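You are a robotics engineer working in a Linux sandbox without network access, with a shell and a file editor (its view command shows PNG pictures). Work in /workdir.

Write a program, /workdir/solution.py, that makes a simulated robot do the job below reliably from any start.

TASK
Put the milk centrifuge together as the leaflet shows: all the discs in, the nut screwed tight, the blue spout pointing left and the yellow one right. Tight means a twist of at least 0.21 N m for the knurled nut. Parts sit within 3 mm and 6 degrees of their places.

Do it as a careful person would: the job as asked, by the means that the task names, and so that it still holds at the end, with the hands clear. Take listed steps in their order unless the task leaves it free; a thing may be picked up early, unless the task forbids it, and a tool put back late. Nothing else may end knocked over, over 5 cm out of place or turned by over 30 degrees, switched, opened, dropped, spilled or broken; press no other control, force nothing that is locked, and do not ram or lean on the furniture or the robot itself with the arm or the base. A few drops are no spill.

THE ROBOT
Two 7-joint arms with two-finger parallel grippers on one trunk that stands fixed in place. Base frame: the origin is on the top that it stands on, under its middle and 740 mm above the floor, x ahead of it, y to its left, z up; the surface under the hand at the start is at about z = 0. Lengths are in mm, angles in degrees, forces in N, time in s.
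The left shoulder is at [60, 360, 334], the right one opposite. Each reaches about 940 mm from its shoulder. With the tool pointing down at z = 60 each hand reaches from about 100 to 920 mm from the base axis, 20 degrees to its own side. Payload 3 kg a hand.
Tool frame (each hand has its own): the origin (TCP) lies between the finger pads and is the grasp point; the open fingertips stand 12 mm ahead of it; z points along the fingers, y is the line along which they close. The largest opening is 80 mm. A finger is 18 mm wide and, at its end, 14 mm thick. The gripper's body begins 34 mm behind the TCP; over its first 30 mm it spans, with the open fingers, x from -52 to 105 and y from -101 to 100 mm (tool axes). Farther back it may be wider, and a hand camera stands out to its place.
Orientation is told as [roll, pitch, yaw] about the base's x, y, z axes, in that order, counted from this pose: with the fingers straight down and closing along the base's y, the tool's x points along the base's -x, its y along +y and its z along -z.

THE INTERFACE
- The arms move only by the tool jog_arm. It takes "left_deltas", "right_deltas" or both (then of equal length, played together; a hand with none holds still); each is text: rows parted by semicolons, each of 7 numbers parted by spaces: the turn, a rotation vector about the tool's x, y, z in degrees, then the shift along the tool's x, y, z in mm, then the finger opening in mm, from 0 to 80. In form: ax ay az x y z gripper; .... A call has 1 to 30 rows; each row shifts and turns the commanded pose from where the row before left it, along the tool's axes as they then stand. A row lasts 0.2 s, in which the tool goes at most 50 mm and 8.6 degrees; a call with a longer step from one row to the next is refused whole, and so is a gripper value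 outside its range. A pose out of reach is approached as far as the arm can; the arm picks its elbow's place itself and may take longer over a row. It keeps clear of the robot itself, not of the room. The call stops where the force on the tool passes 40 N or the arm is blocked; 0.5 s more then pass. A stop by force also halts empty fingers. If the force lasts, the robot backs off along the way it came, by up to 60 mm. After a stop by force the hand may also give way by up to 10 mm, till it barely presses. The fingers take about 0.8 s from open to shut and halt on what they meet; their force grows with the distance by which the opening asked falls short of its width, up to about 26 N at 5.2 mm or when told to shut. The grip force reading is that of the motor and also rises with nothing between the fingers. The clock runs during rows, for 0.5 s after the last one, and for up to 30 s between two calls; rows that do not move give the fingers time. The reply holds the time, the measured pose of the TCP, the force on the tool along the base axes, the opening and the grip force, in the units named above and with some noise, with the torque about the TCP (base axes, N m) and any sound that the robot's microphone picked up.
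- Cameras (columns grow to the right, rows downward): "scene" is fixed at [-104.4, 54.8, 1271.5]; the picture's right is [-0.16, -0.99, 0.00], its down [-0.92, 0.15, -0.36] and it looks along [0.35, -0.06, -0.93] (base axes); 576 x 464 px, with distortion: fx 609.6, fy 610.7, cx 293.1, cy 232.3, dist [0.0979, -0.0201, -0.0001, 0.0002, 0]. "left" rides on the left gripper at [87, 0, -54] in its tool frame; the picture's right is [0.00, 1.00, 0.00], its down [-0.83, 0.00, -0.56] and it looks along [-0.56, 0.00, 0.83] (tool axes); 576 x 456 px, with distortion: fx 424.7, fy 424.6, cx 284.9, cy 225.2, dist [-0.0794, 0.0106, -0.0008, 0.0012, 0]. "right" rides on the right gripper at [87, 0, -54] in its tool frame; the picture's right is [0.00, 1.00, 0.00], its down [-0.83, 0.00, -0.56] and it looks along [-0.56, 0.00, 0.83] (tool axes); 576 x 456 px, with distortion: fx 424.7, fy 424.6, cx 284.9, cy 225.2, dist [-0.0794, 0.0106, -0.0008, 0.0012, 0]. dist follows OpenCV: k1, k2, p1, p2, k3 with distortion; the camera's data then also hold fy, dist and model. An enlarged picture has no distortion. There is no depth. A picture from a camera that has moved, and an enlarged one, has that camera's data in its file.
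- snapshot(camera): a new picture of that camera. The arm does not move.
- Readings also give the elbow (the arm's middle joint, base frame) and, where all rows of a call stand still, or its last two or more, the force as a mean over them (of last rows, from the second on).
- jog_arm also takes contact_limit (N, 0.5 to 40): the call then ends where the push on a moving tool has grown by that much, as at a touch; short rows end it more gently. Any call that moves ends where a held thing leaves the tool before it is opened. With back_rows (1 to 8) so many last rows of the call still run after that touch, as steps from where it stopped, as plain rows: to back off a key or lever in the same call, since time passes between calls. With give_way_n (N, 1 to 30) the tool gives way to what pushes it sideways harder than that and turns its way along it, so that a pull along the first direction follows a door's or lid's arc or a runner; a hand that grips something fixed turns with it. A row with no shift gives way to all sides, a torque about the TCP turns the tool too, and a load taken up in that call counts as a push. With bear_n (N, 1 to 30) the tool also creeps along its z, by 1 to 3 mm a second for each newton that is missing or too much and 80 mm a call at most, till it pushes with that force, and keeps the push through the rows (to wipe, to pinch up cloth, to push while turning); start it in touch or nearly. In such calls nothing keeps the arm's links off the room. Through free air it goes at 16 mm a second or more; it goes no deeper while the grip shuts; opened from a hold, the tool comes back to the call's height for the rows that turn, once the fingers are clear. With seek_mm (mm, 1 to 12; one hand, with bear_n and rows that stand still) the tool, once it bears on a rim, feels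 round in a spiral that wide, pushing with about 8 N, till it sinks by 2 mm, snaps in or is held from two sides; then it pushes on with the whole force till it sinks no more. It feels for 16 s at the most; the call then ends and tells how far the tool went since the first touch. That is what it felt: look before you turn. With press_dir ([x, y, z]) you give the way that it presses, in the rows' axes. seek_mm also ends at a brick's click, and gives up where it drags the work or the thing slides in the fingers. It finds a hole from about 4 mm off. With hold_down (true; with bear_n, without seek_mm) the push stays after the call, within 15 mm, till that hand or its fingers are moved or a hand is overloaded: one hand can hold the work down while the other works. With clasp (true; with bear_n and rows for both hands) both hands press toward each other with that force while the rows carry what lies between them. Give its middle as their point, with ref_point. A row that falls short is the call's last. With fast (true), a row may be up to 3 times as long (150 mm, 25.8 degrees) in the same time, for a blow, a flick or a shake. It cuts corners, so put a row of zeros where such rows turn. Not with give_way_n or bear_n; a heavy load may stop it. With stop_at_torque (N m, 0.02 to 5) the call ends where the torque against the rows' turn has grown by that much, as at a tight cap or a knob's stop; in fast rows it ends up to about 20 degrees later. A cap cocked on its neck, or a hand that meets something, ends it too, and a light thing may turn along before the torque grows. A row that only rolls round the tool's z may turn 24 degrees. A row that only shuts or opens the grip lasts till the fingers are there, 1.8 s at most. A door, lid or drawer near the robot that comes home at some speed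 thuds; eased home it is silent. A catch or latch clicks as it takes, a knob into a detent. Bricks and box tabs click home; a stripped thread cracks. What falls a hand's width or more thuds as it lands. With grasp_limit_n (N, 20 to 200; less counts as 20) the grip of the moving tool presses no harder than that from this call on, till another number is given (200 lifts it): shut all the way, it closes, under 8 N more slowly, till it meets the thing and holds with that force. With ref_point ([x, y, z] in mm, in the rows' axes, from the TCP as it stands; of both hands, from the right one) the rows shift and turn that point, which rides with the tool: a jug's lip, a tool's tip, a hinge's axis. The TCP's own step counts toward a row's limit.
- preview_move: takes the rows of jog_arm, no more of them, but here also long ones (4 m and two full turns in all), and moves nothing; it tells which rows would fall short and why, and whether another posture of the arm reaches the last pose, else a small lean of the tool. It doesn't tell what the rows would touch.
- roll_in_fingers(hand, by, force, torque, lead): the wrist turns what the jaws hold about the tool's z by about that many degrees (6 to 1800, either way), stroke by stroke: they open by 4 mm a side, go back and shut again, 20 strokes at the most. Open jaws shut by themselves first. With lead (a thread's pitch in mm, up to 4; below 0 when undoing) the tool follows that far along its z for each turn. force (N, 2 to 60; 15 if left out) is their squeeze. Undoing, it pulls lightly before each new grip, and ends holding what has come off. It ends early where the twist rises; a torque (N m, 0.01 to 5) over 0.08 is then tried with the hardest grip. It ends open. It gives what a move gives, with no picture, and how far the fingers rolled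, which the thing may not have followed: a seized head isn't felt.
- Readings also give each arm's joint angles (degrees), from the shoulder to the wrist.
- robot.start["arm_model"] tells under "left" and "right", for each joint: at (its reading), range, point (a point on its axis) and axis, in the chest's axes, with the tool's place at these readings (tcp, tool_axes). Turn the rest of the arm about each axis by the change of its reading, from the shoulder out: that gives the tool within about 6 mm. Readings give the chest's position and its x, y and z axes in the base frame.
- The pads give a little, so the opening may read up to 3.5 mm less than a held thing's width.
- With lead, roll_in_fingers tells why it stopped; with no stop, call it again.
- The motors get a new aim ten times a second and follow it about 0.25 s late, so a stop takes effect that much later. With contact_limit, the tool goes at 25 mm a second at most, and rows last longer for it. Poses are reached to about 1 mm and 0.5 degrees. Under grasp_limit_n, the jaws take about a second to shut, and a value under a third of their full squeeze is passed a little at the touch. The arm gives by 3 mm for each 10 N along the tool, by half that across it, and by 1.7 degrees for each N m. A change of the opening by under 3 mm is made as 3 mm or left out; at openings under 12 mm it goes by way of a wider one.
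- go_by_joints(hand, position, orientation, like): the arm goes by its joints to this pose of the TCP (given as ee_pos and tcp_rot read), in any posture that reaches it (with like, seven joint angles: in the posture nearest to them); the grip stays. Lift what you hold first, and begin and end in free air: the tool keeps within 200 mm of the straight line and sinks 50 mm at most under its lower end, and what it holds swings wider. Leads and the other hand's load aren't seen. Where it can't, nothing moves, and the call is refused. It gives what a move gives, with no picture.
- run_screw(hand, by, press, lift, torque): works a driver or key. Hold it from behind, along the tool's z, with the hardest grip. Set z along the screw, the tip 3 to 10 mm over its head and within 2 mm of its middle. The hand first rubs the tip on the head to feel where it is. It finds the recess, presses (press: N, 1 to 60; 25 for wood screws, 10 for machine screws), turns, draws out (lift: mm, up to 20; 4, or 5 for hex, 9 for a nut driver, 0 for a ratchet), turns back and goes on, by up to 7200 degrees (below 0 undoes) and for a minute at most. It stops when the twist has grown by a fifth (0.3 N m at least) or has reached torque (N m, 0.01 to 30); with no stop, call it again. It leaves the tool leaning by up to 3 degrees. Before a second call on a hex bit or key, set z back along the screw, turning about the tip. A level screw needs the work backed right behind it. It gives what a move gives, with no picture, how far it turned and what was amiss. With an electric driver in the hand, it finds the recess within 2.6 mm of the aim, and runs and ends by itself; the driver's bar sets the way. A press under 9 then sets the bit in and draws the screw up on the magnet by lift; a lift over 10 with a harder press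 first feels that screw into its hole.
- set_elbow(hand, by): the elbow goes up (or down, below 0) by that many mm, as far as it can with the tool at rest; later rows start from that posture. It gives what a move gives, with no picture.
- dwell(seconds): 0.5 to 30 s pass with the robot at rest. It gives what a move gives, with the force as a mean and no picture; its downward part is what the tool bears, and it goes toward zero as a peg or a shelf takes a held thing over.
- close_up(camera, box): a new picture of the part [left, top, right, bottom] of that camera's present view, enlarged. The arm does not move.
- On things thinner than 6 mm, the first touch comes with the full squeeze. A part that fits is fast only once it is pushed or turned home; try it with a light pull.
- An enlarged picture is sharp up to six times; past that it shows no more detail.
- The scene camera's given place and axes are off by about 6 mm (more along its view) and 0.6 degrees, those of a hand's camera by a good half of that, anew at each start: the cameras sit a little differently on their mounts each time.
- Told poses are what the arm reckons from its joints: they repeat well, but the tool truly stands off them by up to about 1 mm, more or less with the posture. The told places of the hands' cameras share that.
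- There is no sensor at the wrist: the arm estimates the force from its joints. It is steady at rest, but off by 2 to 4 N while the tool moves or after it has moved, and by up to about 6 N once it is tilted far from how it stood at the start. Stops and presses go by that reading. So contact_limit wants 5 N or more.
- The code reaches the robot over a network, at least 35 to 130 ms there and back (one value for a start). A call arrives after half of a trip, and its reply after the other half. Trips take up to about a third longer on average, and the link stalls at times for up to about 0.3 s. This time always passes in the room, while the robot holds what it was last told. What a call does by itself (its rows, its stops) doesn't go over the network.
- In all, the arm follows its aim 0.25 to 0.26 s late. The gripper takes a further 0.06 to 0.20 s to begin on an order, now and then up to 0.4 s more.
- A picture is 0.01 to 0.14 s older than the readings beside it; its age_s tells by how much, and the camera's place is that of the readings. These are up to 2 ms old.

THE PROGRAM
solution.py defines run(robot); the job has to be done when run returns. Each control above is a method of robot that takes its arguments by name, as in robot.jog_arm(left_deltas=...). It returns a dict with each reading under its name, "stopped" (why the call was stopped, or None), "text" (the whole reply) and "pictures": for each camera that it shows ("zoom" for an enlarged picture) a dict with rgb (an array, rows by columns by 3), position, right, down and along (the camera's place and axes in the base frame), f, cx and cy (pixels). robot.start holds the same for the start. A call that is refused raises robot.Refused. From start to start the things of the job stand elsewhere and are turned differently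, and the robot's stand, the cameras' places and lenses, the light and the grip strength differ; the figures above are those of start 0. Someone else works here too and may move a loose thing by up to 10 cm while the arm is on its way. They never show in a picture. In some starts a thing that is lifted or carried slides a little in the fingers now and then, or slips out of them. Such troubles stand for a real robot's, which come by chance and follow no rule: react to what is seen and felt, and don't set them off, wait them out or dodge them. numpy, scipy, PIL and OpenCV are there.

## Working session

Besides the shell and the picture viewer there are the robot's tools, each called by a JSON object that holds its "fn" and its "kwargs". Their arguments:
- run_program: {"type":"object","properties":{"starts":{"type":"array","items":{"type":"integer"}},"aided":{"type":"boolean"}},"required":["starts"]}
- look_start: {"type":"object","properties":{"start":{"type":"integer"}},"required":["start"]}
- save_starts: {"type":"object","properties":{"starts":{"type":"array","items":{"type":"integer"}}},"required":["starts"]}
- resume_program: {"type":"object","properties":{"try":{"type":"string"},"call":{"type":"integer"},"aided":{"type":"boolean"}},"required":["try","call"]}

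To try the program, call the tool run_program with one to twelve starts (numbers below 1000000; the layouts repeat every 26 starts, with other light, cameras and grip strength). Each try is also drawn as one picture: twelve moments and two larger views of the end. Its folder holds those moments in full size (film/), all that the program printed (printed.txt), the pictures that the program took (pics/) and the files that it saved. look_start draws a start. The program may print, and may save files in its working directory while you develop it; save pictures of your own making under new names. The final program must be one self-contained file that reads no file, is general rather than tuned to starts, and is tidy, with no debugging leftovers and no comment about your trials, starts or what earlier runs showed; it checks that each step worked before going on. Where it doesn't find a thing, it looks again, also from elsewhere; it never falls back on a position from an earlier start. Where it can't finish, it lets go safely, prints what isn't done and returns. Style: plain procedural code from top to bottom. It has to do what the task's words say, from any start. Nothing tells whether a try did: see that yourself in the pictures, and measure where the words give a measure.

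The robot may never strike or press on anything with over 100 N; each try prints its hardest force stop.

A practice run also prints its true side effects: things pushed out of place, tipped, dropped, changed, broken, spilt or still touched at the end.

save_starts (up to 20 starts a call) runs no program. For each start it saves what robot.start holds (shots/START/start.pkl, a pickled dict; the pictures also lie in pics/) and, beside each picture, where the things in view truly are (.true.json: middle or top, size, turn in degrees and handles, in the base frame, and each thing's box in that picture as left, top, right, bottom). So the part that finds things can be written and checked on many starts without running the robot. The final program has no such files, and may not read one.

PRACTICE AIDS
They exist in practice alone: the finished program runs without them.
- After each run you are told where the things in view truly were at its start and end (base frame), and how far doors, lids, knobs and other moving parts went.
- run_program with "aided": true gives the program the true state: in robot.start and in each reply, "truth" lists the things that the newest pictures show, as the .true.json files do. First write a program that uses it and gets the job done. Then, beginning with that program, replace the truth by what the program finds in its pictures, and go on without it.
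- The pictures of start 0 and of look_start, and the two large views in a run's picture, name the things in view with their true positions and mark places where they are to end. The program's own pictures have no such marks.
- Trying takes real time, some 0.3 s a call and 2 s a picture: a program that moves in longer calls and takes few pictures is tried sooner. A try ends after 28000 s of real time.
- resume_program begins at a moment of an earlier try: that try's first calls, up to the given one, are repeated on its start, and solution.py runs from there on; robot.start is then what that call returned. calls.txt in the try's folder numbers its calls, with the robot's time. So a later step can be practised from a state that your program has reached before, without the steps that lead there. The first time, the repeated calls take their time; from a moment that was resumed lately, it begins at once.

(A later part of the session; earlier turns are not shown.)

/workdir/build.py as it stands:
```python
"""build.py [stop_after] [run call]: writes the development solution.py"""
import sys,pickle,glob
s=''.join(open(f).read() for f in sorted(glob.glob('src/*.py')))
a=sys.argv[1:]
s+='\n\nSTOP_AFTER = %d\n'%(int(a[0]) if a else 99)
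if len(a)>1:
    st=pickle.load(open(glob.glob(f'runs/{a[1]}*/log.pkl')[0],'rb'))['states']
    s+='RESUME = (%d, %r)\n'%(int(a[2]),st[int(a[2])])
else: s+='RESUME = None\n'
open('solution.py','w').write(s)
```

```bash
cd /workdir && cat src/f_motion.py src/g_task.py
```

```text
# ---------------------------------------------------------------- moving

class Setback(Exception):
    """A step did not go as it should."""


def call(control, **arguments):
    reply = getattr(now.robot, control)(**arguments)
    now.reading.update(reply)
    if reply['stopped'] and 'contact_limit' not in arguments: note('STOPPED', control, reply['stopped'])
    if 'sound' in reply['text']: note('SOUND', [l for l in reply['text'].split('\n') if 'sound' in l])
    return reply


def joints(hand):
    return np.array(now.reading[hand + '_joint angles'], float)


def tool(hand):
    R = Rotation.from_euler('xyz', now.reading[hand + '_tcp_rot'], degrees=True).as_matrix()
    return pose(now.reading[hand + '_ee_pos'], R @ DOWN)


def width(hand):
    return now.reading[hand + '_width']


def look(hand):
    return view_of(hand, now.robot.snapshot(camera=hand)['pictures'][hand])


def rows_to(hand, goal, step):
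    """Rows that lead the tool straight to the goal."""
    start = tool(hand)
    shift, swing = goal[:3, 3] - start[:3, 3], spin_of(start[:3, :3].T @ goal[:3, :3])
    count = int(max(length(shift) / step, length(swing) / min(step, 7))) + 1
    return [[*swing / count, *shift / count @ start[:3, :3] @ spin(swing * k / count), now.opening[hand]]
            for k in range(count)]


def as_deltas(hand, rows):
    return {hand + '_deltas': ';'.join(' '.join('%.3f' % v for v in row) for row in rows)}


def play(hand, rows, **options):
    """Runs the rows; gives why they were stopped, or None."""
    for first in range(0, len(rows), 30):
        stopped = call('jog_arm', **as_deltas(hand, rows[first:first + 30]), **options)['stopped']
        if stopped:
            return stopped
    return None


def still(hand, count):
    return [[0, 0, 0, 0, 0, 0, now.opening[hand]]] * count


def jog(hand, goal, step=30, **options):
    return play(hand, rows_to(hand, goal, step), **options)


def reaches(hand, goal):
    """Whether the tool can go straight there."""
    return 'short' not in now.robot.preview_move(**as_deltas(hand, rows_to(hand, goal, 30)))['text']


def settle(hand, goal, within=0.6):
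    """Brings the tool to the goal as exactly as the arm can."""
    for _ in range(4):
        jog(hand, goal, 20)
        if apart(tool(hand), goal) < within and abs(tool(hand)[2, 3] - goal[2, 3]) < 1.5:
            return
    if length(tool(hand)[:3, 3] - goal[:3, 3]) > 2.5:
        raise Setback('the %s hand does not get where it should' % hand)


def lower(hand, goal, gently):
    """Lowers the tool to the goal or until it touches, for the last few mm gently."""
    for _ in range(3):
        height = tool(hand)[2, 3]
        stopped = height > goal[2, 3] + gently + 1 and jog(hand, raised(goal, gently), 3, contact_limit=9)
        stopped = stopped or jog(hand, goal, 1, contact_limit=6)
        note('   lower', (stopped or '')[:60], tool(hand)[2, 3] - goal[2, 3])
        if not stopped or tool(hand)[2, 3] < goal[2, 3] + gently + 1 or tool(hand)[2, 3] > height - 1:
            return


def set_fingers(hand, opening):
    now.opening[hand] = opening
    play(hand, still(hand, 3))


def posts_of(thing):
    """Upright posts (x, y, radius, top) that cover a thing."""
    part = PARTS[thing.name]
    corners = np.vstack([part.profile, (part.profile + np.roll(part.profile, 1, 0)) / 2])
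    posts = [(0, 0, r, z) for r, z in corners
             if not np.any((corners[:, 0] >= r) & (corners[:, 1] >= z) & (corners.sum(1) > r + z))]
    posts += [(piece.pose[0, 3] + k * piece.half[0], 0, 1.3 * piece.half[1], piece.corners[:, 2].max())
              for piece in part.bars for k in (-0.8, -0.4, 0, 0.4, 0.8)]
    posts = np.array(posts, float)
    tops = apply(thing.pose, posts[:, [0, 1, 3]])
    return np.column_stack([tops[:, :2], posts[:, 2], tops[:, 2] + posts[:, 2] * length(thing.pose[:2, 2])])


def obstacles(without=()):
    things = [thing for thing in now.loose + now.stack if not any(thing is other for other in without)]
    return np.vstack([now.fixtures] + [posts_of(thing) for thing in things])


def load_balls(name, grip):
    """Balls in the tool's frame round a part that is held with that pose."""
    part = PARTS[name]
    rims = [max(part.radius - 8, 0) * heading(np.arange(0, 360, 36)) + z * Z for z in (10, part.height - 6)]
    points = apply(grip, np.vstack(rims + [piece.corners for piece in part.bars]))
    return np.column_stack([points, np.full(len(points), 12)])


def riding(hand):
    """Balls round the fingers and what they hold."""
    if now.held and now.held.hand == hand:
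        return np.vstack([finger_balls(width(hand)), load_balls(now.held.name, now.held.grip)])
    return finger_balls(width(hand))


def best_posture(hand, poses, posts):
    """The easiest posture for the first pose from which the arm goes on to the others.

    Gives its ease and the joint angles; the other arm is taken to be at rest.
    """
    q = postures(hand, poses[0])
    ease = -0.06 * np.abs(q[:, [0, 2, 4]]).sum(1) - 0.01 * np.abs(q - joints(hand)).sum(1)
    worst, here = np.full(len(q), 99.0), q
    for T in poses:
        options = postures(hand, T)
        if len(options) == 0 or len(q) == 0:
            return -np.inf, None
        steps = length(here[:, None] - options)
        here = options[steps.argmin(1)]
        gap = gaps(hand, here, np.zeros((0, 4)), posts, RESTING)
        room = np.maximum(3 * gap[:, 1] + 3, 2 + gap[:, 1] / 3)
        worst = np.minimum.reduce([worst, slack(here), gap[:, 0] - 2.5, room, 3 * gap[:, 2], 70 - steps.min(1)])
    ease = np.where(worst > 1, ease + 20 * np.log(np.clip(worst, 1, 20)), -np.inf)
    return ease.max(), q[ease.argmax()]


def swing(hand, q, splits=2):
    """One move by the joints; where the robot finds no way it is tried in halves."""
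    T = tool_at(hand, q)
    angles = Rotation.from_matrix(T[:3, :3] @ DOWN).as_euler('xyz', degrees=True)
    try:
        reply = call('go_by_joints', hand=hand, position=T[:3, 3].tolist(), orientation=angles.tolist(),
                     like=q.tolist())
    except now.robot.Refused:
        note('refused', hand, joints(hand), q)
        if splits == 0:
            note(now.robot.preview_move(**as_deltas(hand, rows_to(hand, T, 30)))['text'])
            return np.abs(joints(hand) - q).max() < 25 and reaches(hand, T) and not jog(hand, T, 20)
        return swing(hand, (joints(hand) + q) / 2, splits - 1) and swing(hand, q, splits - 1)
    if reply['stopped']:
        raise Setback('the %s arm was stopped on its way: %s' % (hand, reply['stopped']))
    return True


def travel(hand, q):
    """Takes the arm to that posture, clear of everything, with the other one out of the way."""
    if q is not RESTING:
        rest(OTHER[hand])
    for _ in range(3):
        route = way(hand, q, riding(hand), obstacles())
        if route and all(swing(hand, piece) for goal in route for piece in pieces(hand, joints(hand), goal)):
            return
    raise Setback('the %s arm finds no way' % hand)


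def rest(hand):
    if np.abs(joints(hand) - RESTING).max() > 12:
        travel(hand, RESTING)


# ---------------------------------------------------------------- getting to know the place

def look_down(hand, place, height):
    """A view from straight above the place, or None if the hand cannot get there."""
    options = []
    for yaw in range(-180, 180, 30):
        R = pointing(yaw, 34)
        ease, q = best_posture(hand, [pose([*place, height] - R @ now.mounts[hand][:3, 3], R)], obstacles())
        options.append((ease - 0.15 * abs(yaw), q))
    for ease, q in sorted(options, key=lambda option: -option[0])[:2]:
        if ease > -20:
            with suppress(Setback):
                travel(hand, q)
                return look(hand)
    return None


def find_machine():
    for hand, y in (('left', 0), ('right', -100), ('left', 200), ('right', -300)):
        view = look_down(hand, (320, y), 520)
        if view is not None:
            now.table[hand] = table_colour([view])
            for T in proposals([view], 'machine')[:3]:
                T, support = locate([view], 'machine', T, (3, 3, 4, 0, 0, 0))
                if support > 0.2 and colour_share([view], PARTS['machine'], T, PARTS['machine'].patch) > 0.5:
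                    return raised(T, -T[2, 3])
    raise Setback('the machine is not to be seen')


def calibrate(hand):
    """Finds how the hand's camera sits, from views of the machine with the hand turned about."""
    facing = np.degrees(np.arctan2(*(now.machine[:3, 3] - MIRROR[hand] @ SHOULDER)[1::-1]))
    views = []
    for choices in ([(330, 0, 20), (300, 0, 25), (300, 30, 20), (300, -30, 20)],
                    [(235, yaw, 0) for yaw in (-105, -90, -70, -50)],
                    [(235, 0, 0)],
                    [(235, yaw, 0) for yaw in (105, 90, 70, 50)]):
        for height, yaw, pitch in choices:
            T = pose(now.machine[:3, 3] + height * Z, pointing(facing + yaw, pitch))
            ease, q = best_posture(hand, [T], obstacles())
            if ease > 5:
                travel(hand, q)
                views.append(look(hand))
                break
    sightings = [locate([view], 'machine', now.machine, (6, 6, 4, 0, 0, 0))[0][:3, 3] for view in views]
    middle = np.mean(sightings, 0) * (1, 1, 0)
    x, support = match(views, PARTS['machine'],
                       lambda x, view: np.linalg.inv(view.told @ nudge(x)) @ pose(middle + [x[6], x[7], 0]),
                       (3, 3, 3, 0.3, 0.3, 0.3, 2, 2))
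    note('calibrated', hand, len(views), x, support, middle[:2] + x[6:])
    if len(views) < 3 or support < 0.25:
        raise Setback('the %s camera could not be calibrated' % hand)
    now.corrections[hand] = nudge(x)
    now.machine[:2, 3] = middle[:2] + x[6:]
    return views


def machine_yaw(views):
    """The way that the machine is turned, from the bolts in its foot."""
    yaws = np.arange(-30, 30.1, 0.5)
    bright = np.zeros(len(yaws))
    for view in views:
        bolts = now.machine[:3, 3] + 62 * heading(yaws[:, None] + (45, 135, 225, 315)) + 12 * Z
        places = pixels(view, apply(np.linalg.inv(eye_of(view)), bolts))
        red = cv2.GaussianBlur(view.rgb[..., 0] * view.free, (0, 0), 2)
        bright += sample(red, places).sum(1)
    return yaws[bright.argmax()]


def box(T, low, high):
    """The six planes (normal, distance) round a box."""
    normals = np.vstack([T[:3, :3].T, -T[:3, :3].T])
    return np.column_stack([normals, np.concatenate([high, -np.array(low)]) + normals @ T[:3, 3]])


def wooden_things(views):
    """The solids and posts of the peg board and of the block."""
    wood = (colour_chart(views, 'wood', np.array([10 * Z])) > 0.5).astype(np.uint8)
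    wood = cv2.morphologyEx(wood, cv2.MORPH_OPEN, np.ones((3, 3)))
    solids, posts = [], []
    for contour in cv2.findContours(wood, cv2.RETR_EXTERNAL, cv2.CHAIN_APPROX_NONE)[0]:
        middle, size, yaw = cv2.minAreaRect(contour)
        T, half = pose([*(CHART_CORNER + CELL * np.array(middle)), 0], turn(2, yaw)), CELL * np.array(size) / 2
        if half.min() > 18 and in_the_open(T):
            note('wood', T[:2, 3], 2 * half, yaw)
            solids.append(box(T, [*-half, -50], [*half, 10]))
            counts = np.maximum(np.round(half / 41), 1)
            posts += [(*apply(T, (x, y, 0))[:2], 17, 36) for x in 82 * (np.arange(counts[0]) - counts[0] / 2 + 0.5)
                      for y in 82 * (np.arange(counts[1]) - counts[1] / 2 + 0.5)]
    return solids, posts


def survey():
    """Calibrates the cameras, and finds the machine, the parts and all that is in the way."""
    walls = [np.array([[-1.0, 0, 0, -860]]), np.array([[0.0, 1, 0, -600]])]
    now.solids = walls + [box(np.eye(4), (560, -600, 0), (860, 600, 290))]
    now.fixtures = np.array([(310, y, 90, 170) for y in (-200, -100, 0, 100)], float)
    for hand in HANDS:
        jog(hand, raised(tool(hand), np.clip(450 - tool(hand)[2, 3], 0, 150)))
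    now.machine = find_machine()
    x, y, _ = now.machine[:3, 3]
    walls[1][0, 3] = y - 710
    now.fixtures = np.array([(x, y, 70, 85), (x, y, 10, 160)])
    views, near_views = [], []
    for hand, side in zip(HANDS, (1, -1)):
        near_views += calibrate(hand)
        own = [look_down(hand, (ahead, y + side * aside), 520)
               for ahead, aside in ((290, 150), (560, 150), (560, 430), (290, 430))]
        own = [view for view in own if view is not None]
        now.table[hand] = table_colour(own or near_views[-3:])
        views += own
    now.machine[:3, :3] = turn(2, machine_yaw(near_views))
    now.leaflet, support = locate(views, 'leaflet', pose([x + 292, y - 8, 0]), (15, 15, 0, 0, 0, 1.5))
    note('machine yaw', yaw_of(now.machine), 'leaflet', now.leaflet[:2, 3], support)
    face = PARTS['leaflet'].bars[0].pose
    tent = np.vstack([box(now.leaflet, (-3, -213, 0), (200, 213, 272)),
                      box(now.leaflet @ face, (-200, -300, -300), (200, 300, 3))[2]])
    solids, pegs = wooden_things(views)
    now.solids = walls + [tent] + solids
    body = [(0, 0, 70, 12), (0, 0, 54, 72), (-48, -18, 17, 55), (-48, 0, 17, 55), (-48, 18, 17, 55)]
    cord = [(ahead, 0, 9, top) for ahead, top in ((60, 32), (75, 30), (90, 24), (105, 14), (120, 10), (135, 10), (150, 10))]
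    now.fixtures = np.array([(*apply(now.machine, (a, b, 0))[:2], r, top) for a, b, r, top in body + cord] + pegs)
    now.stack = [Record(name='machine', pose=now.machine)]
    now.loose = find(views, ORDER, [])
    note('found', [(thing.name, *thing.pose[:3, 3].round().tolist(), round(float(thing.score), 2)) for thing in now.loose])
```

```bash
cd /workdir && cat src/h_pick.py
```

```text
# ---------------------------------------------------------------- keeping track of the loose parts

def missing():
    """The names of the parts whose whereabouts are not known."""
    names = list(ORDER)
    for thing in now.stack[1:] + now.loose + ([now.held] if now.held else []):
        names.remove(thing.name)
    return names


def forget(thing):
    now.loose = [other for other in now.loose if other is not thing]


def lose(thing, why):
    """Notes that a thing is not where it was taken to be."""
    forget(thing)
    now.mistaken.append(thing)
    now.hints = [thing.pose[:2, 3]]
    raise Setback(why)


def search(hints):
    """Looks for the missing parts, first where the hints say and then all over the table."""
    y = now.machine[1, 3]
    around = [hint + 130 * heading(angle)[:2] for hint in hints for angle in (0, 90, 180, 270)]
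    all_over = [(ahead, y + aside) for aside in (-480, -240, 0, 240, 480) for ahead in (250, 520)]
    for place in [*hints, *around, *all_over]:
        if not missing():
            return
        hand = 'left' if place[1] > 0 else 'right'
        view = look_down(hand, place, 430) or look_down(OTHER[hand], place, 430)
        if view:
            found = find([view], missing(), now.loose)
            note('search', np.array(place), missing(), [(t.name, t.pose[:3, 3], round(float(t.score), 2)) for t in found])
            now.loose += found
    now.mistaken = []


def review(hand, thing):
    """Makes sure that a thing and its neighbours still are where they were; says whether they are."""
    view = look_down(hand, thing.pose[:2, 3], 430)
    moved = []
    for other in now.loose if view else ():
        if apart(other.pose, thing.pose) < 170 + PARTS[other.name].radius and showing([view], other.name, other.pose):
            seen = examine([view], other.name, other.pose)
            note('   review', other.name, seen.support, apart(seen.pose, other.pose))
            if seen.support < 0.2 or apart(seen.pose, other.pose) > 6:
                note('moved?', other.name, other.pose[:3, 3], seen.pose[:3, 3], seen.support)
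                moved.append(other)
    for other in moved:
        forget(other)
    if moved:
        search([other.pose[:2, 3] for other in moved])
    return not moved


def measure(view, thing, spread):
    """Measures a loose thing anew from close by."""
    part = PARTS[thing.name]
    swivel, lean = 3 * bool(part.bars), 1.5 * (thing.name != 'tap')
    T, support = locate([view], thing.name, thing.pose, (spread, spread, 1, lean, lean, swivel), pivot=part.height / 2 * Z)
    note('measured', thing.name, T[:3, 3], (T - thing.pose)[:3, 3], 'tilt', tilt_of(T), support)
    for height in (0, ON_PEG):
        if abs(T[2, 3] - height) < 3 and tilt_of(T) < 3.5:
            level = pose([*T[:2, 3], height], turn(2, yaw_of(T)))
            T, support = locate([view], thing.name, level, (1, 1, 0.2, 0, 0, swivel))
            note('   level', T[:3, 3], support)
    remember(view, thing.name, T)
    if support < 0.22:
        lose(thing, 'the %s is not where it was' % thing.name)
    thing.pose = T


# ---------------------------------------------------------------- planning a grip

# The hand's pitch and its height over the grip, in the order in which they are tried.
APPROACHES = [(0, 65), (20, 65), (42, 65), (0, 25), (32, 45), (-8, 45)]


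def seat_of(name):
    """Where the next part of that name belongs."""
    height = HANDLING[name].seat + 3.5 * sum(thing.name == name for thing in now.stack)
    yaw = yaw_of(now.machine) + (-90 if name == 'yellow spout' else 90)
    return pose(now.machine[:3, 3] + height * Z, turn(2, yaw))


def lying(thing):
    return tilt_of(thing.pose) > 45


def clearance(thing):
    """How far above its grip the fingers are clear of a thing."""
    tips = 15 if 'spout' in thing.name else HANDLING[thing.name].tips
    return 25 if lying(thing) else PARTS[thing.name].height + 5 - tips


def grips(thing, pitch):
    """The ways to hold a thing with the hand at that pitch.

    Each gives the tool's pose in the thing's frame, the width between the pads, and whether the
    thing can be put into the machine with it.
    """
    name, how = thing.name, HANDLING[thing.name]
    tips = pose(-turn(1, pitch) @ (9 * np.sign(pitch), 0, -FINGER_AHEAD), pointing(0, pitch))
    if lying(thing):
        for x, z, yaws, span in ((0, 75, (90, -90), 43), (0, 55, (90, -90), 8), (0, 30, (90, -90), 8),
                                 (14, 75, (0, 180), 12), (-14, 75, (0, 180), 12)):
            for yaw in yaws:
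                yield pose((x, -6, z), turn(0, -90) @ turn(2, yaw)) @ tips, span, (span, yaw) == (43, -90) and pitch > 40
        return
    final = {'ring': pitch > 40, 'nut': pitch == 0, 'float': pitch == 0, 'blue spout': False}.get(name, True)
    for side in (1, -1) if how.out else (1,):
        for yaw in range(0, 360, 90 if name == 'tap' else 15):
            T = pose(0 * Z, turn(2, yaw)) @ pose((0, side * how.out, how.tips), turn(0, -side * how.lean)) @ tips
            if 'spout' not in name or abs(wrap(yaw + side * 90)) > 35:
                yield T, 43 if name == 'tap' and yaw % 180 else how.width, final
    if 'spout' in name:
        yield pose((84 - 0.3 * pitch, 0, 27), pointing(0, pitch)), 21, pitch > 35 or name == 'yellow spout'
        if pitch == 0:
            yield pose((84, 0, 27), pointing(180)), 21, True


def lowest(name, grip, seat):
    """The lowest height to which a held part's foot is taken; discs slide down the rest of the way."""
    if name == 'disc':
        return max(127 - np.linalg.inv(grip)[2, 3], seat[2, 3] - 2.5)
    return seat[2, 3] + {'ring': 1.5, 'nut': 6}.get(name, -2.5)


def placing(hand, name, grip):
    """The easiest way to bring a held part to its seat: the ease, the posture over it and the seat."""
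    options = []
    for yaw in {'tap': (0, 180), 'blue spout': (0,), 'yellow spout': (0,)}.get(name, range(0, 360, 30)):
        seat = seat_of(name) @ pose(0 * Z, turn(2, yaw))
        heights = max(HANDLING[name].entry, 158) + 30, lowest(name, grip, seat)
        poses = [raised(seat, height - seat[2, 3]) @ np.linalg.inv(grip) for height in heights]
        options.append((*best_posture(hand, poses, obstacles(now.stack)), seat))
    return max(options, key=lambda option: option[0])


def finger_room(T, opening, posts):
    """The gap between the open fingers at T and what stands round them."""
    balls = finger_balls(opening)
    middles = apply(T, balls[:, :3])
    under = (middles[:, 2] - balls[:, 3]).min() + 3
    return min(room_gap(middles, balls[:, 3], posts), 10 * under if under < 0 else 99)


def pick_plans(thing, posts, final):
    """Ways to pick a thing up, best first; if final, only those with which it can be put in."""
    plans = []
    for pitch, hover in APPROACHES:
        hover, places = max(hover, clearance(thing) + 5), {}
        for index, (hold, span, fit) in enumerate(grips(thing, pitch)):
            T, grip, opening = thing.pose @ hold, np.linalg.inv(hold), span + HANDLING[thing.name].spare
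            room = finger_room(T, opening, posts)
            for hand in HANDS if fit or not final else ():
                ease, q = best_posture(hand, [raised(T, hover), T], posts)
                kind = (hand, index if PARTS[thing.name].bars else round(grip[1, 3]))
                if ease > -np.inf and kind not in places:
                    places[kind] = placing(hand, thing.name, grip)[0] if final else 50
                if ease > -np.inf and places[kind] > -np.inf:
                    ease += 0.5 * places[kind] + 2 * min(room, 8) + 10 * min(room, 0) - 0.4 * abs(pitch)
                    plans.append(Record(thing=thing, hand=hand, grip=grip, span=span, opening=opening, posture=q,
                                        ease=ease, room=room, pitch=pitch, hover=hover))
        if ease_of(plans) > 50:
            break
    return sorted(plans, key=lambda plan: -plan.ease)


def ease_of(plans):
    return max([plan.ease for plan in plans], default=-np.inf)


# ---------------------------------------------------------------- picking up

def in_tool(view, name, guess, spread, covers=()):
    """A held part's pose in the tool's frame, and how well the view bears it out."""
    T, support = locate([view], name, view.tool @ guess, spread, covers, view.tool[:3, :3], np.linalg.inv(guess)[:3, 3])
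    return np.linalg.inv(view.tool) @ T, support


def check_grip(view, covers=()):
    """Follows how the held part has slid in the fingers since they shut on it."""
    held = now.held
    same, support = in_tool(view, held.name, held.seen, (0.1, 0.1, 0.1, 0.1, 0.1, 0), covers)
    slid, better = in_tool(view, held.name, held.seen, (2, 0.7, 3, 1.5, 4, 2 * bool(PARTS[held.name].bars)), covers)
    note('in hand', held.name, 'same', support, 'slid', better, (slid - held.seen)[:3, 3], spin_of((slid @ np.linalg.inv(held.seen))[:3, :3]), width(held.hand))
    remember(view, held.name, view.tool @ slid)
    if max(support, better) < 0.17 or width(held.hand) < 0.4 * held.span:
        raise Setback('the %s has slipped' % held.name)
    if better > 1.15 * support + 0.02:
        held.grip, held.seen = slid @ np.linalg.inv(held.seen) @ held.grip, slid


def grasp(thing, hand, grip, span):
    """Lowers the open fingers round a thing and shuts them; says whether they hold it."""
    name, goal, opening = thing.name, thing.pose @ np.linalg.inv(grip), now.opening[hand]
    settle(hand, raised(goal, clearance(thing)))
    lower(hand, goal, 3)
    note('down', (tool(hand) - goal)[:3, 3], now.reading[hand + '_force'])
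    if tool(hand)[2, 3] > goal[2, 3] + 5:
        raise Setback('the fingers do not get down to the %s' % name)
    set_fingers(hand, 0)
    note('shut', width(hand), now.reading[hand + '_grip_force'], now.reading[hand + '_force'])
    if not max(span - 5, 0.4 * span) < width(hand) < span + 2.5:
        set_fingers(hand, opening)
        return False
    view, swivel = look(hand), 1.5 * bool(PARTS[name].bars)
    T, support = locate([view], name, thing.pose, (1, 1, 0.2, 0.2, 0.2, swivel), pivot=np.linalg.inv(grip)[:3, 3])
    grip = np.linalg.inv(view.tool) @ T
    seen, better = in_tool(view, name, grip, (1, 0.7, 1, 1, 1.5, swivel))
    now.held = Record(name=name, hand=hand, span=span, grip=grip, seen=seen, home=T)
    note('gripped', grip[:3, 3], (T - thing.pose)[:3, 3], support, 'free', (seen - grip)[:3, 3], spin_of((seen @ np.linalg.inv(grip))[:3, :3]), better)
    remember(view, name, T)
    return True


def approach(plans):
    """Brings a hand over the thing that the plans are for; gives the plan that it follows."""
    thing = plans[0].thing
    if not review(plans[0].hand, thing):
        raise Setback('something has been moved')
    for plan in plans[now.retries % 2::2][:4] or plans:
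        with suppress(Setback):
            note('plan', thing.name, plan.hand, plan.posture, 'pitch', plan.pitch, 'span', plan.span, plan.ease, plan.room)
            travel(plan.hand, plan.posture)
            if reaches(plan.hand, thing.pose @ np.linalg.inv(plan.grip)):
                return plan
    raise Setback('no hand gets to the %s' % thing.name)


def pick(plans):
    plan = approach(plans)
    thing, hand = plan.thing, plan.hand
    set_fingers(hand, plan.opening)
    measure(look(hand), thing, 3)
    jog(hand, raised(thing.pose @ np.linalg.inv(plan.grip), clearance(thing)))
    measure(look(hand), thing, 1)
    if not grasp(thing, hand, plan.grip, plan.span):
        lose(thing, 'the fingers have missed the %s' % thing.name)
    forget(thing)
    if jog(hand, raised(tool(hand), 22), 4) or jog(hand, raised(tool(hand), plan.hover - 22), 15):
        raise Setback('the %s does not come up' % thing.name)
    check_grip(look(hand))


def release():
    """Opens the fingers a little and draws the hand up."""
    hand = now.held.hand
    set_fingers(hand, min(now.held.span + 9, 80))
    now.held = None
    jog(hand, raised(tool(hand), 25), 5)
    jog(hand, raised(tool(hand), 40))


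def free_places(name, home):
    """Poses at which a part would have room on the table, clear of the machine; the best first."""
    rest_pose = pose(0 * Z) if tilt_of(home) < 45 else pose(-40 * Y) @ LYING
    reach = max([PARTS[name].radius + 25] + [length(piece.corners).max() for piece in PARTS[name].bars])
    spots = np.array([(x, now.machine[1, 3] + y, 0) for x in range(240, 640, 20) for y in range(-560, 561, 20)])
    posts = np.vstack([obstacles(), ROBOT_POSTS + (0, 0, 50, 0), (*now.machine[:2, 3], 110, 300)])
    room = room_gap(spots[:, None] + 5 * Z, np.array([reach]), posts)
    worth = np.minimum(room, 50) - 0.05 * length(spots - home[:3, 3])
    chosen = []
    for spot in spots[np.argsort(-worth)][room[np.argsort(-worth)] > 0]:
        if len(chosen) < 8 and all(length(spot - other) > 70 for other in chosen):
            chosen.append(spot)
    return [[pose(spot, turn(2, yaw)) @ rest_pose for yaw in range(0, 360, 30)] for spot in chosen]


def put_aside():
    """Sets the held part down on a free spot of the table, from where it is easily put in."""
    held, posts, options = now.held, obstacles(), []
    for poses in free_places(held.name, held.home):
        tools = [T @ np.linalg.inv(held.grip) for T in poses]
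        ways = [(*best_posture(held.hand, [raised(T, 65), T], posts), T) for T in tools]
        for ease, q, T in sorted(ways, key=lambda option: -option[0])[:8 if PARTS[held.name].bars else 1]:
            if ease > 10:
                again = pick_plans(Record(name=held.name, pose=T @ held.grip), posts, True)
                options.append((min(ease + 30, ease_of(again)), q, T))
        if any(option[0] > 65 for option in options):
            break
    if not options:
        raise Setback('there is no room to put the %s down' % held.name)
    ease, q, T = max(options, key=lambda option: option[0])
    home = T @ held.grip
    note('aside', held.name, home[:3, 3], yaw_of(home), ease)
    travel(held.hand, q)
    with suppress(Setback):
        check_grip(look(held.hand))
    T = home @ np.linalg.inv(held.grip)
    jog(held.hand, raised(T, 14))
    lower(held.hand, raised(T, -3), 7)
    if width(held.hand) < 0.4 * held.span:
        raise Setback('the %s has slipped' % held.name)
    home[:2, 3] = (tool(held.hand) @ held.grip)[:2, 3]
    now.loose.append(Record(name=held.name, pose=home))
    release()


def shift(thing):
    """Moves a thing to a better place on the table; says whether it could."""
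    plans = pick_plans(thing, obstacles([thing]), False)
    if plans:
        pick(plans)
        put_aside()
    return bool(plans)


def covering(thing):
    """The loose things that lean on this one."""
    return [other for other in now.loose if other.pose[2, 3] > thing.pose[2, 3] + 1.5 and tilt_of(other.pose) > 3
            and not lying(other)
            and apart(thing.pose, other.pose) < PARTS[thing.name].radius + PARTS[other.name].radius - 1]


def make_room(name):
    """Moves aside what could hardly be reached once that part is on the machine."""
    posts = np.vstack([obstacles(now.loose), posts_of(Record(name=name, pose=seat_of(name)))])
    for thing in list(now.loose):
        if thing.name != name and apart(thing.pose, now.machine) < 250 and any(thing is other for other in now.loose):
            later = ease_of(pick_plans(thing, posts, False))
            if later < 30 and ease_of(pick_plans(thing, obstacles([thing]), False)) > later + 20:
                note('make room', thing.name, later)
                shift(thing)


def fetch(name):
    """Picks up a part of that name, after moving away whatever hinders that."""
    for _ in range(4):
        if name in missing():
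            search(now.hints)
        things = [thing for thing in now.loose if thing.name == name]
        if not things:
            raise Setback('the %s is not to be found' % name)
        things.sort(key=lambda thing: 99 * len(covering(thing)) - thing.pose[2, 3] + 9 * now.retries * now.dice.random())
        thing, plans = things[0], []
        if covering(thing) and shift(covering(thing)[0]):
            continue
        for other in things:
            if ease_of(plans) < 50 and (other is thing or not covering(other)):
                plans = max(plans, pick_plans(other, obstacles([other]), True), key=ease_of)
        thing = plans[0].thing if plans else thing
        if ease_of(plans) < 35:
            if ease_of(pick_plans(thing, obstacles([thing]), False)) > ease_of(plans) + 35 and shift(thing):
                continue
            neighbours = sorted((other for other in now.loose if other is not thing), key=lambda other: apart(other.pose, thing.pose))
            helpful = [other for other in neighbours[:3] if apart(other.pose, thing.pose) < 200
                       and ease_of(pick_plans(thing, obstacles([thing, other]), False)) > max(ease_of(plans) + 35, 0)]
            if helpful and shift(helpful[0]):
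                continue
        if plans:
            return pick(plans)
    raise Setback('no hand gets to the %s' % name)
```

```bash
cd /workdir && cat src/i_place.py src/z_dev.py; cat lab.py; cat t15.py
```

```text
# ---------------------------------------------------------------- putting in place

def stack_covers():
    return [(PARTS[thing.name], thing.pose) for thing in now.stack[:1] + now.stack[1:][-3:]]


def screw_down(hand):
    """Runs the nut down its thread until it is tight."""
    for _ in range(7):
        reply = call('roll_in_fingers', hand=hand, by=1200, force=15, torque=0.29, lead=1.5)
        now.opening[hand] = width(hand)
        note('rolled', reply['stopped'], reply['text'][-90:].replace('\n', '; '), tool(hand)[:3, 3])
        if 'torque asked' in reply['text']:
            return
    raise Setback('the nut does not get tight')


def insert(seat):
    """Lowers the held part onto its guide by touch; where it catches, it is tried a little aside."""
    held = now.held
    hand, name, how = held.hand, held.name, HANDLING[held.name]

    def at(height):
        return pose(miss) @ raised(seat, height - seat[2, 3]) @ np.linalg.inv(held.grip)

    floor = lowest(name, held.grip, seat)
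    top = max(how.entry + 5, floor + 5, 162 if name in ('base', 'hood') else 0)
    home = max(floor, how.entry if name == 'nut' else seat[2, 3])
    miss = np.zeros(3)
    if name == 'disc' and TEST: miss = 1.8 * heading(100 * len(now.stack))
    for attempt in range(8):
        settle(hand, at(top))
        before = tool(hand) @ held.grip
        check_grip(look(hand), stack_covers())
        if attempt:
            # A part that has caught is tipped in the fingers, away from the side that it must go to.
            tipped = ((tool(hand) @ held.grip)[:3, 2] - before[:3, 2]) @ tool(hand)[:3, :3] * (1, 4, 0)
            note('   tipped', np.degrees(tipped))
            if length(tipped) > 0.03 and attempt < 4:
                miss = miss - 1.1 * unit(tool(hand)[:3, :3] @ tipped * (1, 1, 0))
            else:
                miss = 1.5 * heading(137 * attempt)
        settle(hand, at(top), 0.4)
        lower(hand, at(floor), 4)
        T = tool(hand) @ held.grip
        note('lowered', T[:3, 3] - seat[:3, 3], 'home', home - seat[2, 3], now.reading[hand + '_force'])
        if T[2, 3] < home + 3 or (name == 'disc' and TEST and T[2, 3] < 130):
            return
    raise Setback('the %s does not go in' % name)


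def sits(hand, name, seat):
    """The pose of a part that was let go over its seat, and whether it sits right."""
    swivel = 3 * bool(PARTS[name].bars)
    view = look(hand)
    T, support = locate([view], name, seat, (2, 2, 3, 1.5, 1.5, swivel), stack_covers())
    note('seated', name, (T - seat)[:3, 3], 'tilt', tilt_of(T), 'yaw', wrap(yaw_of(T) - yaw_of(seat)), support)
    remember(view, name, T)
    level, level_support = locate([view], name, seat, (1.5, 1.5, 0.2, 0, 0, swivel), stack_covers())
    note('   level', (level - seat)[:3, 3], level_support)
    if level_support > 0.8 * support:
        T, support = level, level_support
    right = (support > 0.2 and apart(T, seat) < 2.6 and abs(T[2, 3] - seat[2, 3]) < 2.6 and tilt_of(T) < 4
             and (name == 'tap' or abs(wrap(yaw_of(T) - yaw_of(seat))) < 4))
    return T, right


def place():
    held = now.held
    hand, name = held.hand, held.name
    ease, q, seat = placing(hand, name, held.grip)
    note('place', name, q, ease)
    if ease == -np.inf:
        raise Setback('the %s cannot be put in with this grip' % name)
    travel(hand, q)
    view = look(hand)
    check_grip(view)
    under = now.stack[-1]
    T, support = locate([view], under.name, under.pose, (1, 1, 0.2, 0, 0, 0), [(PARTS[name], view.tool @ held.grip)])
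    note('under', (T - now.machine)[:3, 3], support)
    if name in ('float', 'tap') and support > 0.2:
        seat[:2, 3] = T[:2, 3]
    insert(seat)
    if name == 'nut':
        screw_down(hand)
    release()
    T, right = sits(hand, name, seat)
    note('RIGHT' if right else 'WRONG')
    now.stack.append(Record(name=name, pose=T))


# ---------------------------------------------------------------- the whole job

def back_off():
    """After a setback: draws the hands up, and puts down what is still held."""
    for hand in HANDS:
        rise = 50 if tool(hand)[2, 3] < 300 else 0
        if now.held and now.held.hand == hand and apart(tool(hand) @ now.held.grip, now.machine) < 20:
            rise = max(rise, 170 - (tool(hand) @ now.held.grip)[2, 3])
        if rise:
            jog(hand, raised(tool(hand), rise), 8)
    if now.held:
        hand = now.held.hand
        if width(hand) < 0.4 * now.held.span:
            now.held, now.hints = None, [tool(hand)[:2, 3]]
        else:
            put_aside()


def assemble(name):
    for now.retries in range(7):
        try:
            if now.retries:
                back_off()
            if name in ('base', 'hood', 'blue spout', 'yellow spout', 'chamber', 'tank'):
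                make_room(name)
            fetch(name)
            return place()
        except Setback as trouble:
            note('SETBACK', trouble)
            last = trouble
    raise last


def begin(robot):
    now.robot, now.reading, now.dice = robot, dict(robot.start), np.random.default_rng(0)
    now.limits = np.array(robot.start['arm_model']['right']['range'], float)
    now.mounts = {hand: np.linalg.inv(tool(hand)) @ told_pose(robot.start['pictures'][hand]) for hand in HANDS}
    now.corrections = {hand: np.eye(4) for hand in HANDS}
    now.opening = {hand: 80 for hand in HANDS}
    now.table, now.held, now.retries = {}, None, 0
    now.loose, now.stack, now.hints, now.mistaken = [], [], [], []


def run(robot):
    begin(robot)
    survey()
    for name in ORDER:
        assemble(name)
    for hand in HANDS:
        rest(hand)


# ---------------------------------------------------------------- development only
import pickle, time, os, traceback
np.set_printoptions(precision=1, suppress=True, linewidth=200)
LOG, SAID, VIEWS = [], [], []
TEST = False
NOTES = open('notes.txt', 'w')
CALLS = [0]


def note(*items):
    words = ['%d|%.0f' % (CALLS[0], now.reading['time']), *['%.2f' % v if isinstance(v, (float, np.floating)) else v for v in items]]
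    print(*words, file=NOTES, flush=True)
    if items[0] in ('SETBACK', 'WRONG', 'SOUND') and len(SAID) < 8:
        SAID.append(1)
        print(*words)


def remember(view, name, T):
    LOG.append(dict(call=view.call, camera=view.camera, told=view.told, name=name, pose=T, tool=view.tool, eye=eye_of(view), width=width(view.camera),
                    held=now.held and now.held.name, stack=[(t.name, t.pose) for t in now.stack]))


class Counted:
    def __init__(self, robot):
        self.robot, self.start, self.Refused = robot, robot.start, robot.Refused

    def __getattr__(self, name):
        def counted(**kw):
            reply = getattr(self.robot, name)(**kw)
            CALLS[0] += 1
            return reply
        return counted


plain_look = look


def look(hand):
    view = plain_look(hand)
    view.call = CALLS[0]
    VIEWS.append(dict(call=view.call, camera=hand, width=width(hand), joints=joints(hand)))
    return view


STATES = {}


def checkpoint():
    state = {k: v for k, v in vars(now).items() if k not in ('robot', 'options')}
    state['reading'] = {k: v for k, v in now.reading.items() if k != 'pictures'}
    STATES[CALLS[0]] = pickle.dumps(state)


plain_assemble, plain_run = assemble, run


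def assemble(name):
    checkpoint()
    if len(now.stack) == 1: print('missing', missing())
    if len(now.stack) > STOP_AFTER:
        raise SystemExit
    note('=====', name)
    plain_assemble(name)


def run(robot):
    try:
        if RESUME:
            vars(now).update(pickle.loads(RESUME[1]))
            CALLS[0] = RESUME[0]
            now.robot = Counted(robot)
            for name in ORDER[len(now.stack) - 1:]:
                assemble(name)
            for hand in HANDS:
                rest(hand)
        else:
            plain_run(Counted(robot))
    except SystemExit:
        pass
    except Exception:
        print(traceback.format_exc()[-400:])
        note(traceback.format_exc())
    pickle.dump(dict(log=LOG, states=STATES, views=VIEWS), open('log.pkl', 'wb'))
"""offline access to logged runs, with all of the sources loaded"""
import pickle,time,sys,json,glob,os
from PIL import Image
import tl
for f in sorted(glob.glob('src/*.py')):
    if 'z_dev' not in f: exec(compile(open(f).read(),f,'exec'))
np.set_printoptions(precision=1,suppress=True,linewidth=190)
def note(*a): pass
def remember(*a): pass
def eye_of(view): return view.eye if hasattr(view,'eye') else view.told@now.corrections[view.camera]
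RUNS={0:'010_start0',**{s:f'015_start{s}' for s in (1,2,3,4)},**{s:f'016_start{s}' for s in range(6,18)}}
def log_of(run): return pickle.load(open(f'runs/{run}/log.pkl','rb'))
def load_state(run,call=None):
    st=log_of(run)['states'];vars(now).update(dict(hints=[],mistaken=[],retries=0));vars(now).update(pickle.loads(st[min(st) if call is None else call]));return min(st) if call is None else call
def snaps(run):
    cs=[int(l.split()[0]) for l in open(f'runs/{run}/calls.txt') if 'snapshot' in l]
    fs=sorted(glob.glob(f'runs/{run}/pics/*.png'),key=lambda f:int(f.split('/')[-1].split('_')[0]))[3:]
    return dict(zip(cs[::-1],fs[::-1]))
def view_at(run,call,w=80,S=None):
    f=(S or snaps(run))[call];h=f.split('_')[-1][:-4];now.reading[h+'_width']=w
    v=view_of(h,tl.load(f));v.eye=v.told@now.corrections[h];v.call=call;return v
def survey_views(run):
    c=load_state(run);S=snaps(run);vs=[view_at(run,k,80,S) for k in sorted(S) if k<=c]
    return [v for v in vs if v.told[2,3]>500][1:]
def overlay(view,items,scale=1,crop=None,covers=(),colour=(255,0,255)):
    im=np.clip(view.rgb,0,255).astype(np.uint8)
    im=cv2.resize(im,None,fx=scale,fy=scale,interpolation=cv2.INTER_CUBIC);ps=[]
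    for name,T in items:
        Tc=np.linalg.inv(eye_of(view))@T
        p,n=seen_edges(view,PARTS[name],Tc,covers)
        if not len(p): continue
        for u in (pixels(view,apply(Tc,p))+0.5)*scale-0.5:
            ps.append(u);cv2.circle(im,(int(round(u[0])),int(round(u[1]))),0 if scale>=3 or scale<1 else 1,colour,-1)
    if crop and ps:
        c=(np.min(ps,0)+np.max(ps,0))/2;x0=int(np.clip(c[0]-crop/2,0,im.shape[1]-crop));y0=int(np.clip(c[1]-crop/2,0,im.shape[0]-crop));im=im[y0:y0+crop,x0:x0+crop]
    return np.ascontiguousarray(im)
"""offline: the planning for every part in every logged layout, with picks faked"""
from lab import *
def pick(plans):
    p=plans[0];th=p.thing;forget(th);now.held=Record(name=th.name,hand=p.hand,span=p.span,grip=p.grip,seen=p.grip,home=th.pose)
    now.reading[p.hand+'_width']=p.span
    if p.ease<50 or p.room<1 or (p.pitch and th.name!='ring') or th.name in('tap','blue spout'):
        print('    %s@%s d%.0f t%.0f y%.0f: %s hover %d pitch %d span %d ease %.0f room %.1f'%(th.name,th.pose[:3,3].round().astype(int).tolist(),apart(th.pose,now.machine),tilt_of(th.pose),yaw_of(th.pose),p.hand,p.hover,p.pitch,p.span,p.ease,p.room))
def travel(hand,q): now.fake=tool_at(hand,q)
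def jog(hand,T,*a,**k): now.fake=T
lower=jog
def tool(hand): return now.fake
def look(hand): pass
def check_grip(v): pass
def release(): now.held=None
def search(h): pass
def note(*a):
    if a[0] in ('aside','make room'): print('    ',*a)
for s in [int(a) for a in sys.argv[1:]] or list(RUNS):
    vs=survey_views(RUNS[s]);t0=time.time();now.loose=find(vs,ORDER,[]);print(s,now.machine[:2,3],'missing',missing(),'%.0fs'%(time.time()-t0),'min score',min((round(float(t.score),2),t.name) for t in now.loose));t0=time.time()
    for h in HANDS: now.reading[h+'_joint angles']=RESTING;now.reading[h+'_width']=80
    for name in ORDER:
        try:
            if name in ('base', 'hood', 'blue spout', 'yellow spout', 'chamber', 'tank'): make_room(name)
            fetch(name)
        except Setback as e:
            print('    SETBACK',e)
            for t in now.loose:
                if t.name==name: forget(t);break
        now.held=None;now.stack.append(Record(name=name,pose=seat_of(name)))
    print('   %.0fs'%(time.time()-t0))
```

```bash
cd /workdir && python3 - <<'E'
s=open('t15.py').read()
s=s.replace("for s in [int(a)","import lab\nvars(lab).update(pick=pick,travel=travel,jog=jog,lower=lower,tool=tool,look=look,check_grip=check_grip,release=release,search=search,note=note)\nfor s in [int(a)")
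open('t15.py','w').write(s)
E
export OMP_NUM_THREADS=1 OPENBLAS_NUM_THREADS=1; (timeout 500 python3 -u t15.py 0 12 > v/t15a.txt 2>&1 &) ; timeout 500 python3 -u t15.py 11 2 > v/t15b.txt 2>&1; sleep 5; cat v/t15a.txt v/t15b.txt
```

```text
0 [ 309.6 -100.5] missing [] 48s min score (0.37, 'cone')
    blue spout@[217, -340, 0] d257 t0 y111: left hover 65 pitch 0 span 3 ease 82 room 99.0
     aside blue spout [580.  259.5   0. ] -90.00000000000001 87.0029603135352
    blue spout@[580, 260, 0] d450 t0 y-90: left hover 65 pitch 0 span 21 ease 94 room 64.2
    tap@[604, -369, 0] d398 t0 y60: right hover 65 pitch 0 span 13 ease 99 room 29.0
   20s
12 [ 309.6 -200.3] missing [] 44s min score (0.24, 'tap')
    disc@[206, 101, -1] d318 t0 y0: left hover 65 pitch 0 span 58 ease 54 room -0.2
    blue spout@[251, -357, 0] d167 t0 y-52: right hover 65 pitch 0 span 21 ease 64 room 84.5
     make room tap -inf
    tap@[420, -126, 11] d133 t94 y-113: right hover 65 pitch 42 span 8 ease 79 room 15.4
     aside tap [ 397.4 -410.1   10.9] -30.00000000000003 70.31619396226398
    tap@[397, -410, 11] d227 t94 y-30: right hover 65 pitch 42 span 43 ease 70 room 99.0
   25s
11 [309.2 100.6] missing [] 45s min score (0.32, 'tap')
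    disc@[267, 400, 18] d302 t0 y0: right hover 65 pitch 20 span 58 ease 86 room 8.0
    disc@[299, 196, 6] d96 t13 y0: right hover 45 pitch 32 span 58 ease -135 room -12.3
    blue spout@[268, -72, 0] d178 t0 y135: right hover 45 pitch 0 span 21 ease 41 room 47.8
    tap@[526, -221, 0] d388 t0 y38: right hover 65 pitch 0 span 13 ease 100 room 66.1
   37s
2 [309.1  -0.4] missing [] 36s min score (0.34, 'float')
    disc@[249, 400, 5] d405 t10 y0: left hover 65 pitch 20 span 58 ease 61 room 11.1
    brass disc@[390, 55, -2] d98 t1 y-0: right hover 65 pitch 20 span 36 ease 82 room 4.8
    blue spout@[132, -210, 0] d275 t0 y52: left hover 65 pitch 0 span 21 ease 91 room 99.0
    tap@[628, -294, 0] d434 t0 y27: right hover 65 pitch 0 span 13 ease 90 room 14.2
   20s
```

```bash
cd /workdir && python3 build.py && export OMP_NUM_THREADS=1 OPENBLAS_NUM_THREADS=1; nohup nice python3 -u t15.py 1 3 4 6 7 8 9 10 13 14 15 16 17 > v/t15c.txt 2>&1 &
```

```text
(no output)
```

{"fn": "run_program", "kwargs": {"starts": [2]}}

```text
start 2: the program ran to its end; ended at 1211 s after 612 calls; force stops 0; side effects: none; picture: runs/017_start2/film.png
truly, at the start (base frame, mm): bowl base middle [521.0, 61.0, 28.0], turned 174.0 degrees; rubber ring middle [432.0, 502.0, 4.0], turned -95.0 degrees; feed cone middle [568.0, 224.0, 24.0], turned -85.0 degrees; cone disc middle [249.0, 401.0, 12.0], turned 0.0 degrees; cone disc middle [290.0, 298.0, 25.0], turned -95.0 degrees; cone disc middle [283.0, 216.0, 25.0], turned -95.0 degrees; cone disc middle [277.0, 135.0, 25.0], turned -95.0 degrees; cone disc middle [378.0, 373.0, 25.0], turned -95.0 degrees; cone disc middle [371.0, 291.0, 25.0], turned -95.0 degrees; cone disc middle [365.0, 210.0, 25.0],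 turned -95.0 degrees; brass top disc middle [391.0, 55.0, 11.0], turned 77.0 degrees; bowl hood middle [622.0, 388.0, 26.0], turned 70.0 degrees; skim milk spout middle [151.0, -188.0, 26.0], turned -129.0 degrees; cream spout middle [282.0, -369.0, 19.0], turned 7.0 degrees; float chamber middle [409.0, -185.0, 21.0], turned 29.0 degrees; red float middle [381.0, -562.0, 8.0], turned -164.0 degrees
truly, at the end (base frame, mm): bowl base middle [310.0, 0.0, 110.0], turned 156.0 degrees; rubber ring middle [309.0, 0.0, 92.0], turned -146.0 degrees; bowl hood middle [310.0, 0.0, 122.0], turned 9.0 degrees; skim milk spout middle [151.0, -188.0, 26.0], turned -129.0 degrees; cream spout middle [282.0, -369.0, 19.0], turned 7.0 degrees; float chamber middle [409.0, -185.0, 21.0], turned 29.0 degrees; red float middle [381.0, -562.0, 8.0], turned -164.0 degrees; milk bowl middle [482.0, -360.0, 36.0], turned -4.0 degrees; tap plug middle [630.0, -294.0, 41.0], turned 26.0 degrees; knurled nut middle [310.0, 0.0, 155.0], turned -22.0 degrees
missing []
457|994 SETBACK the nut does not get tight
501|1054 SETBACK something has been moved
523|1084 SETBACK the nut is not to be found
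545|1115 SETBACK the nut is not to be found
567|1147 SETBACK the nut is not to be found
589|1179 SETBACK the nut is not to be found
611|1211 SETBACK the nut is not to be found
name)
    ~~~~~~~~^^^^^^
  File "solution.py", line 1627, in assemble
    plain_assemble(name)
    ~~~~~~~~~~~~~~^^^^^^
  File "solution.py", line 1543, in assemble
    raise last
  File "solution.py", line 1538, in assemble
    fetch(name)
    ~~~~~^^^^^^
  File "solution.py", line 1400, in fetch
    raise Setback('the %s is not to be found' % name)
<run_path>.Setback: the nut is not to be found
```

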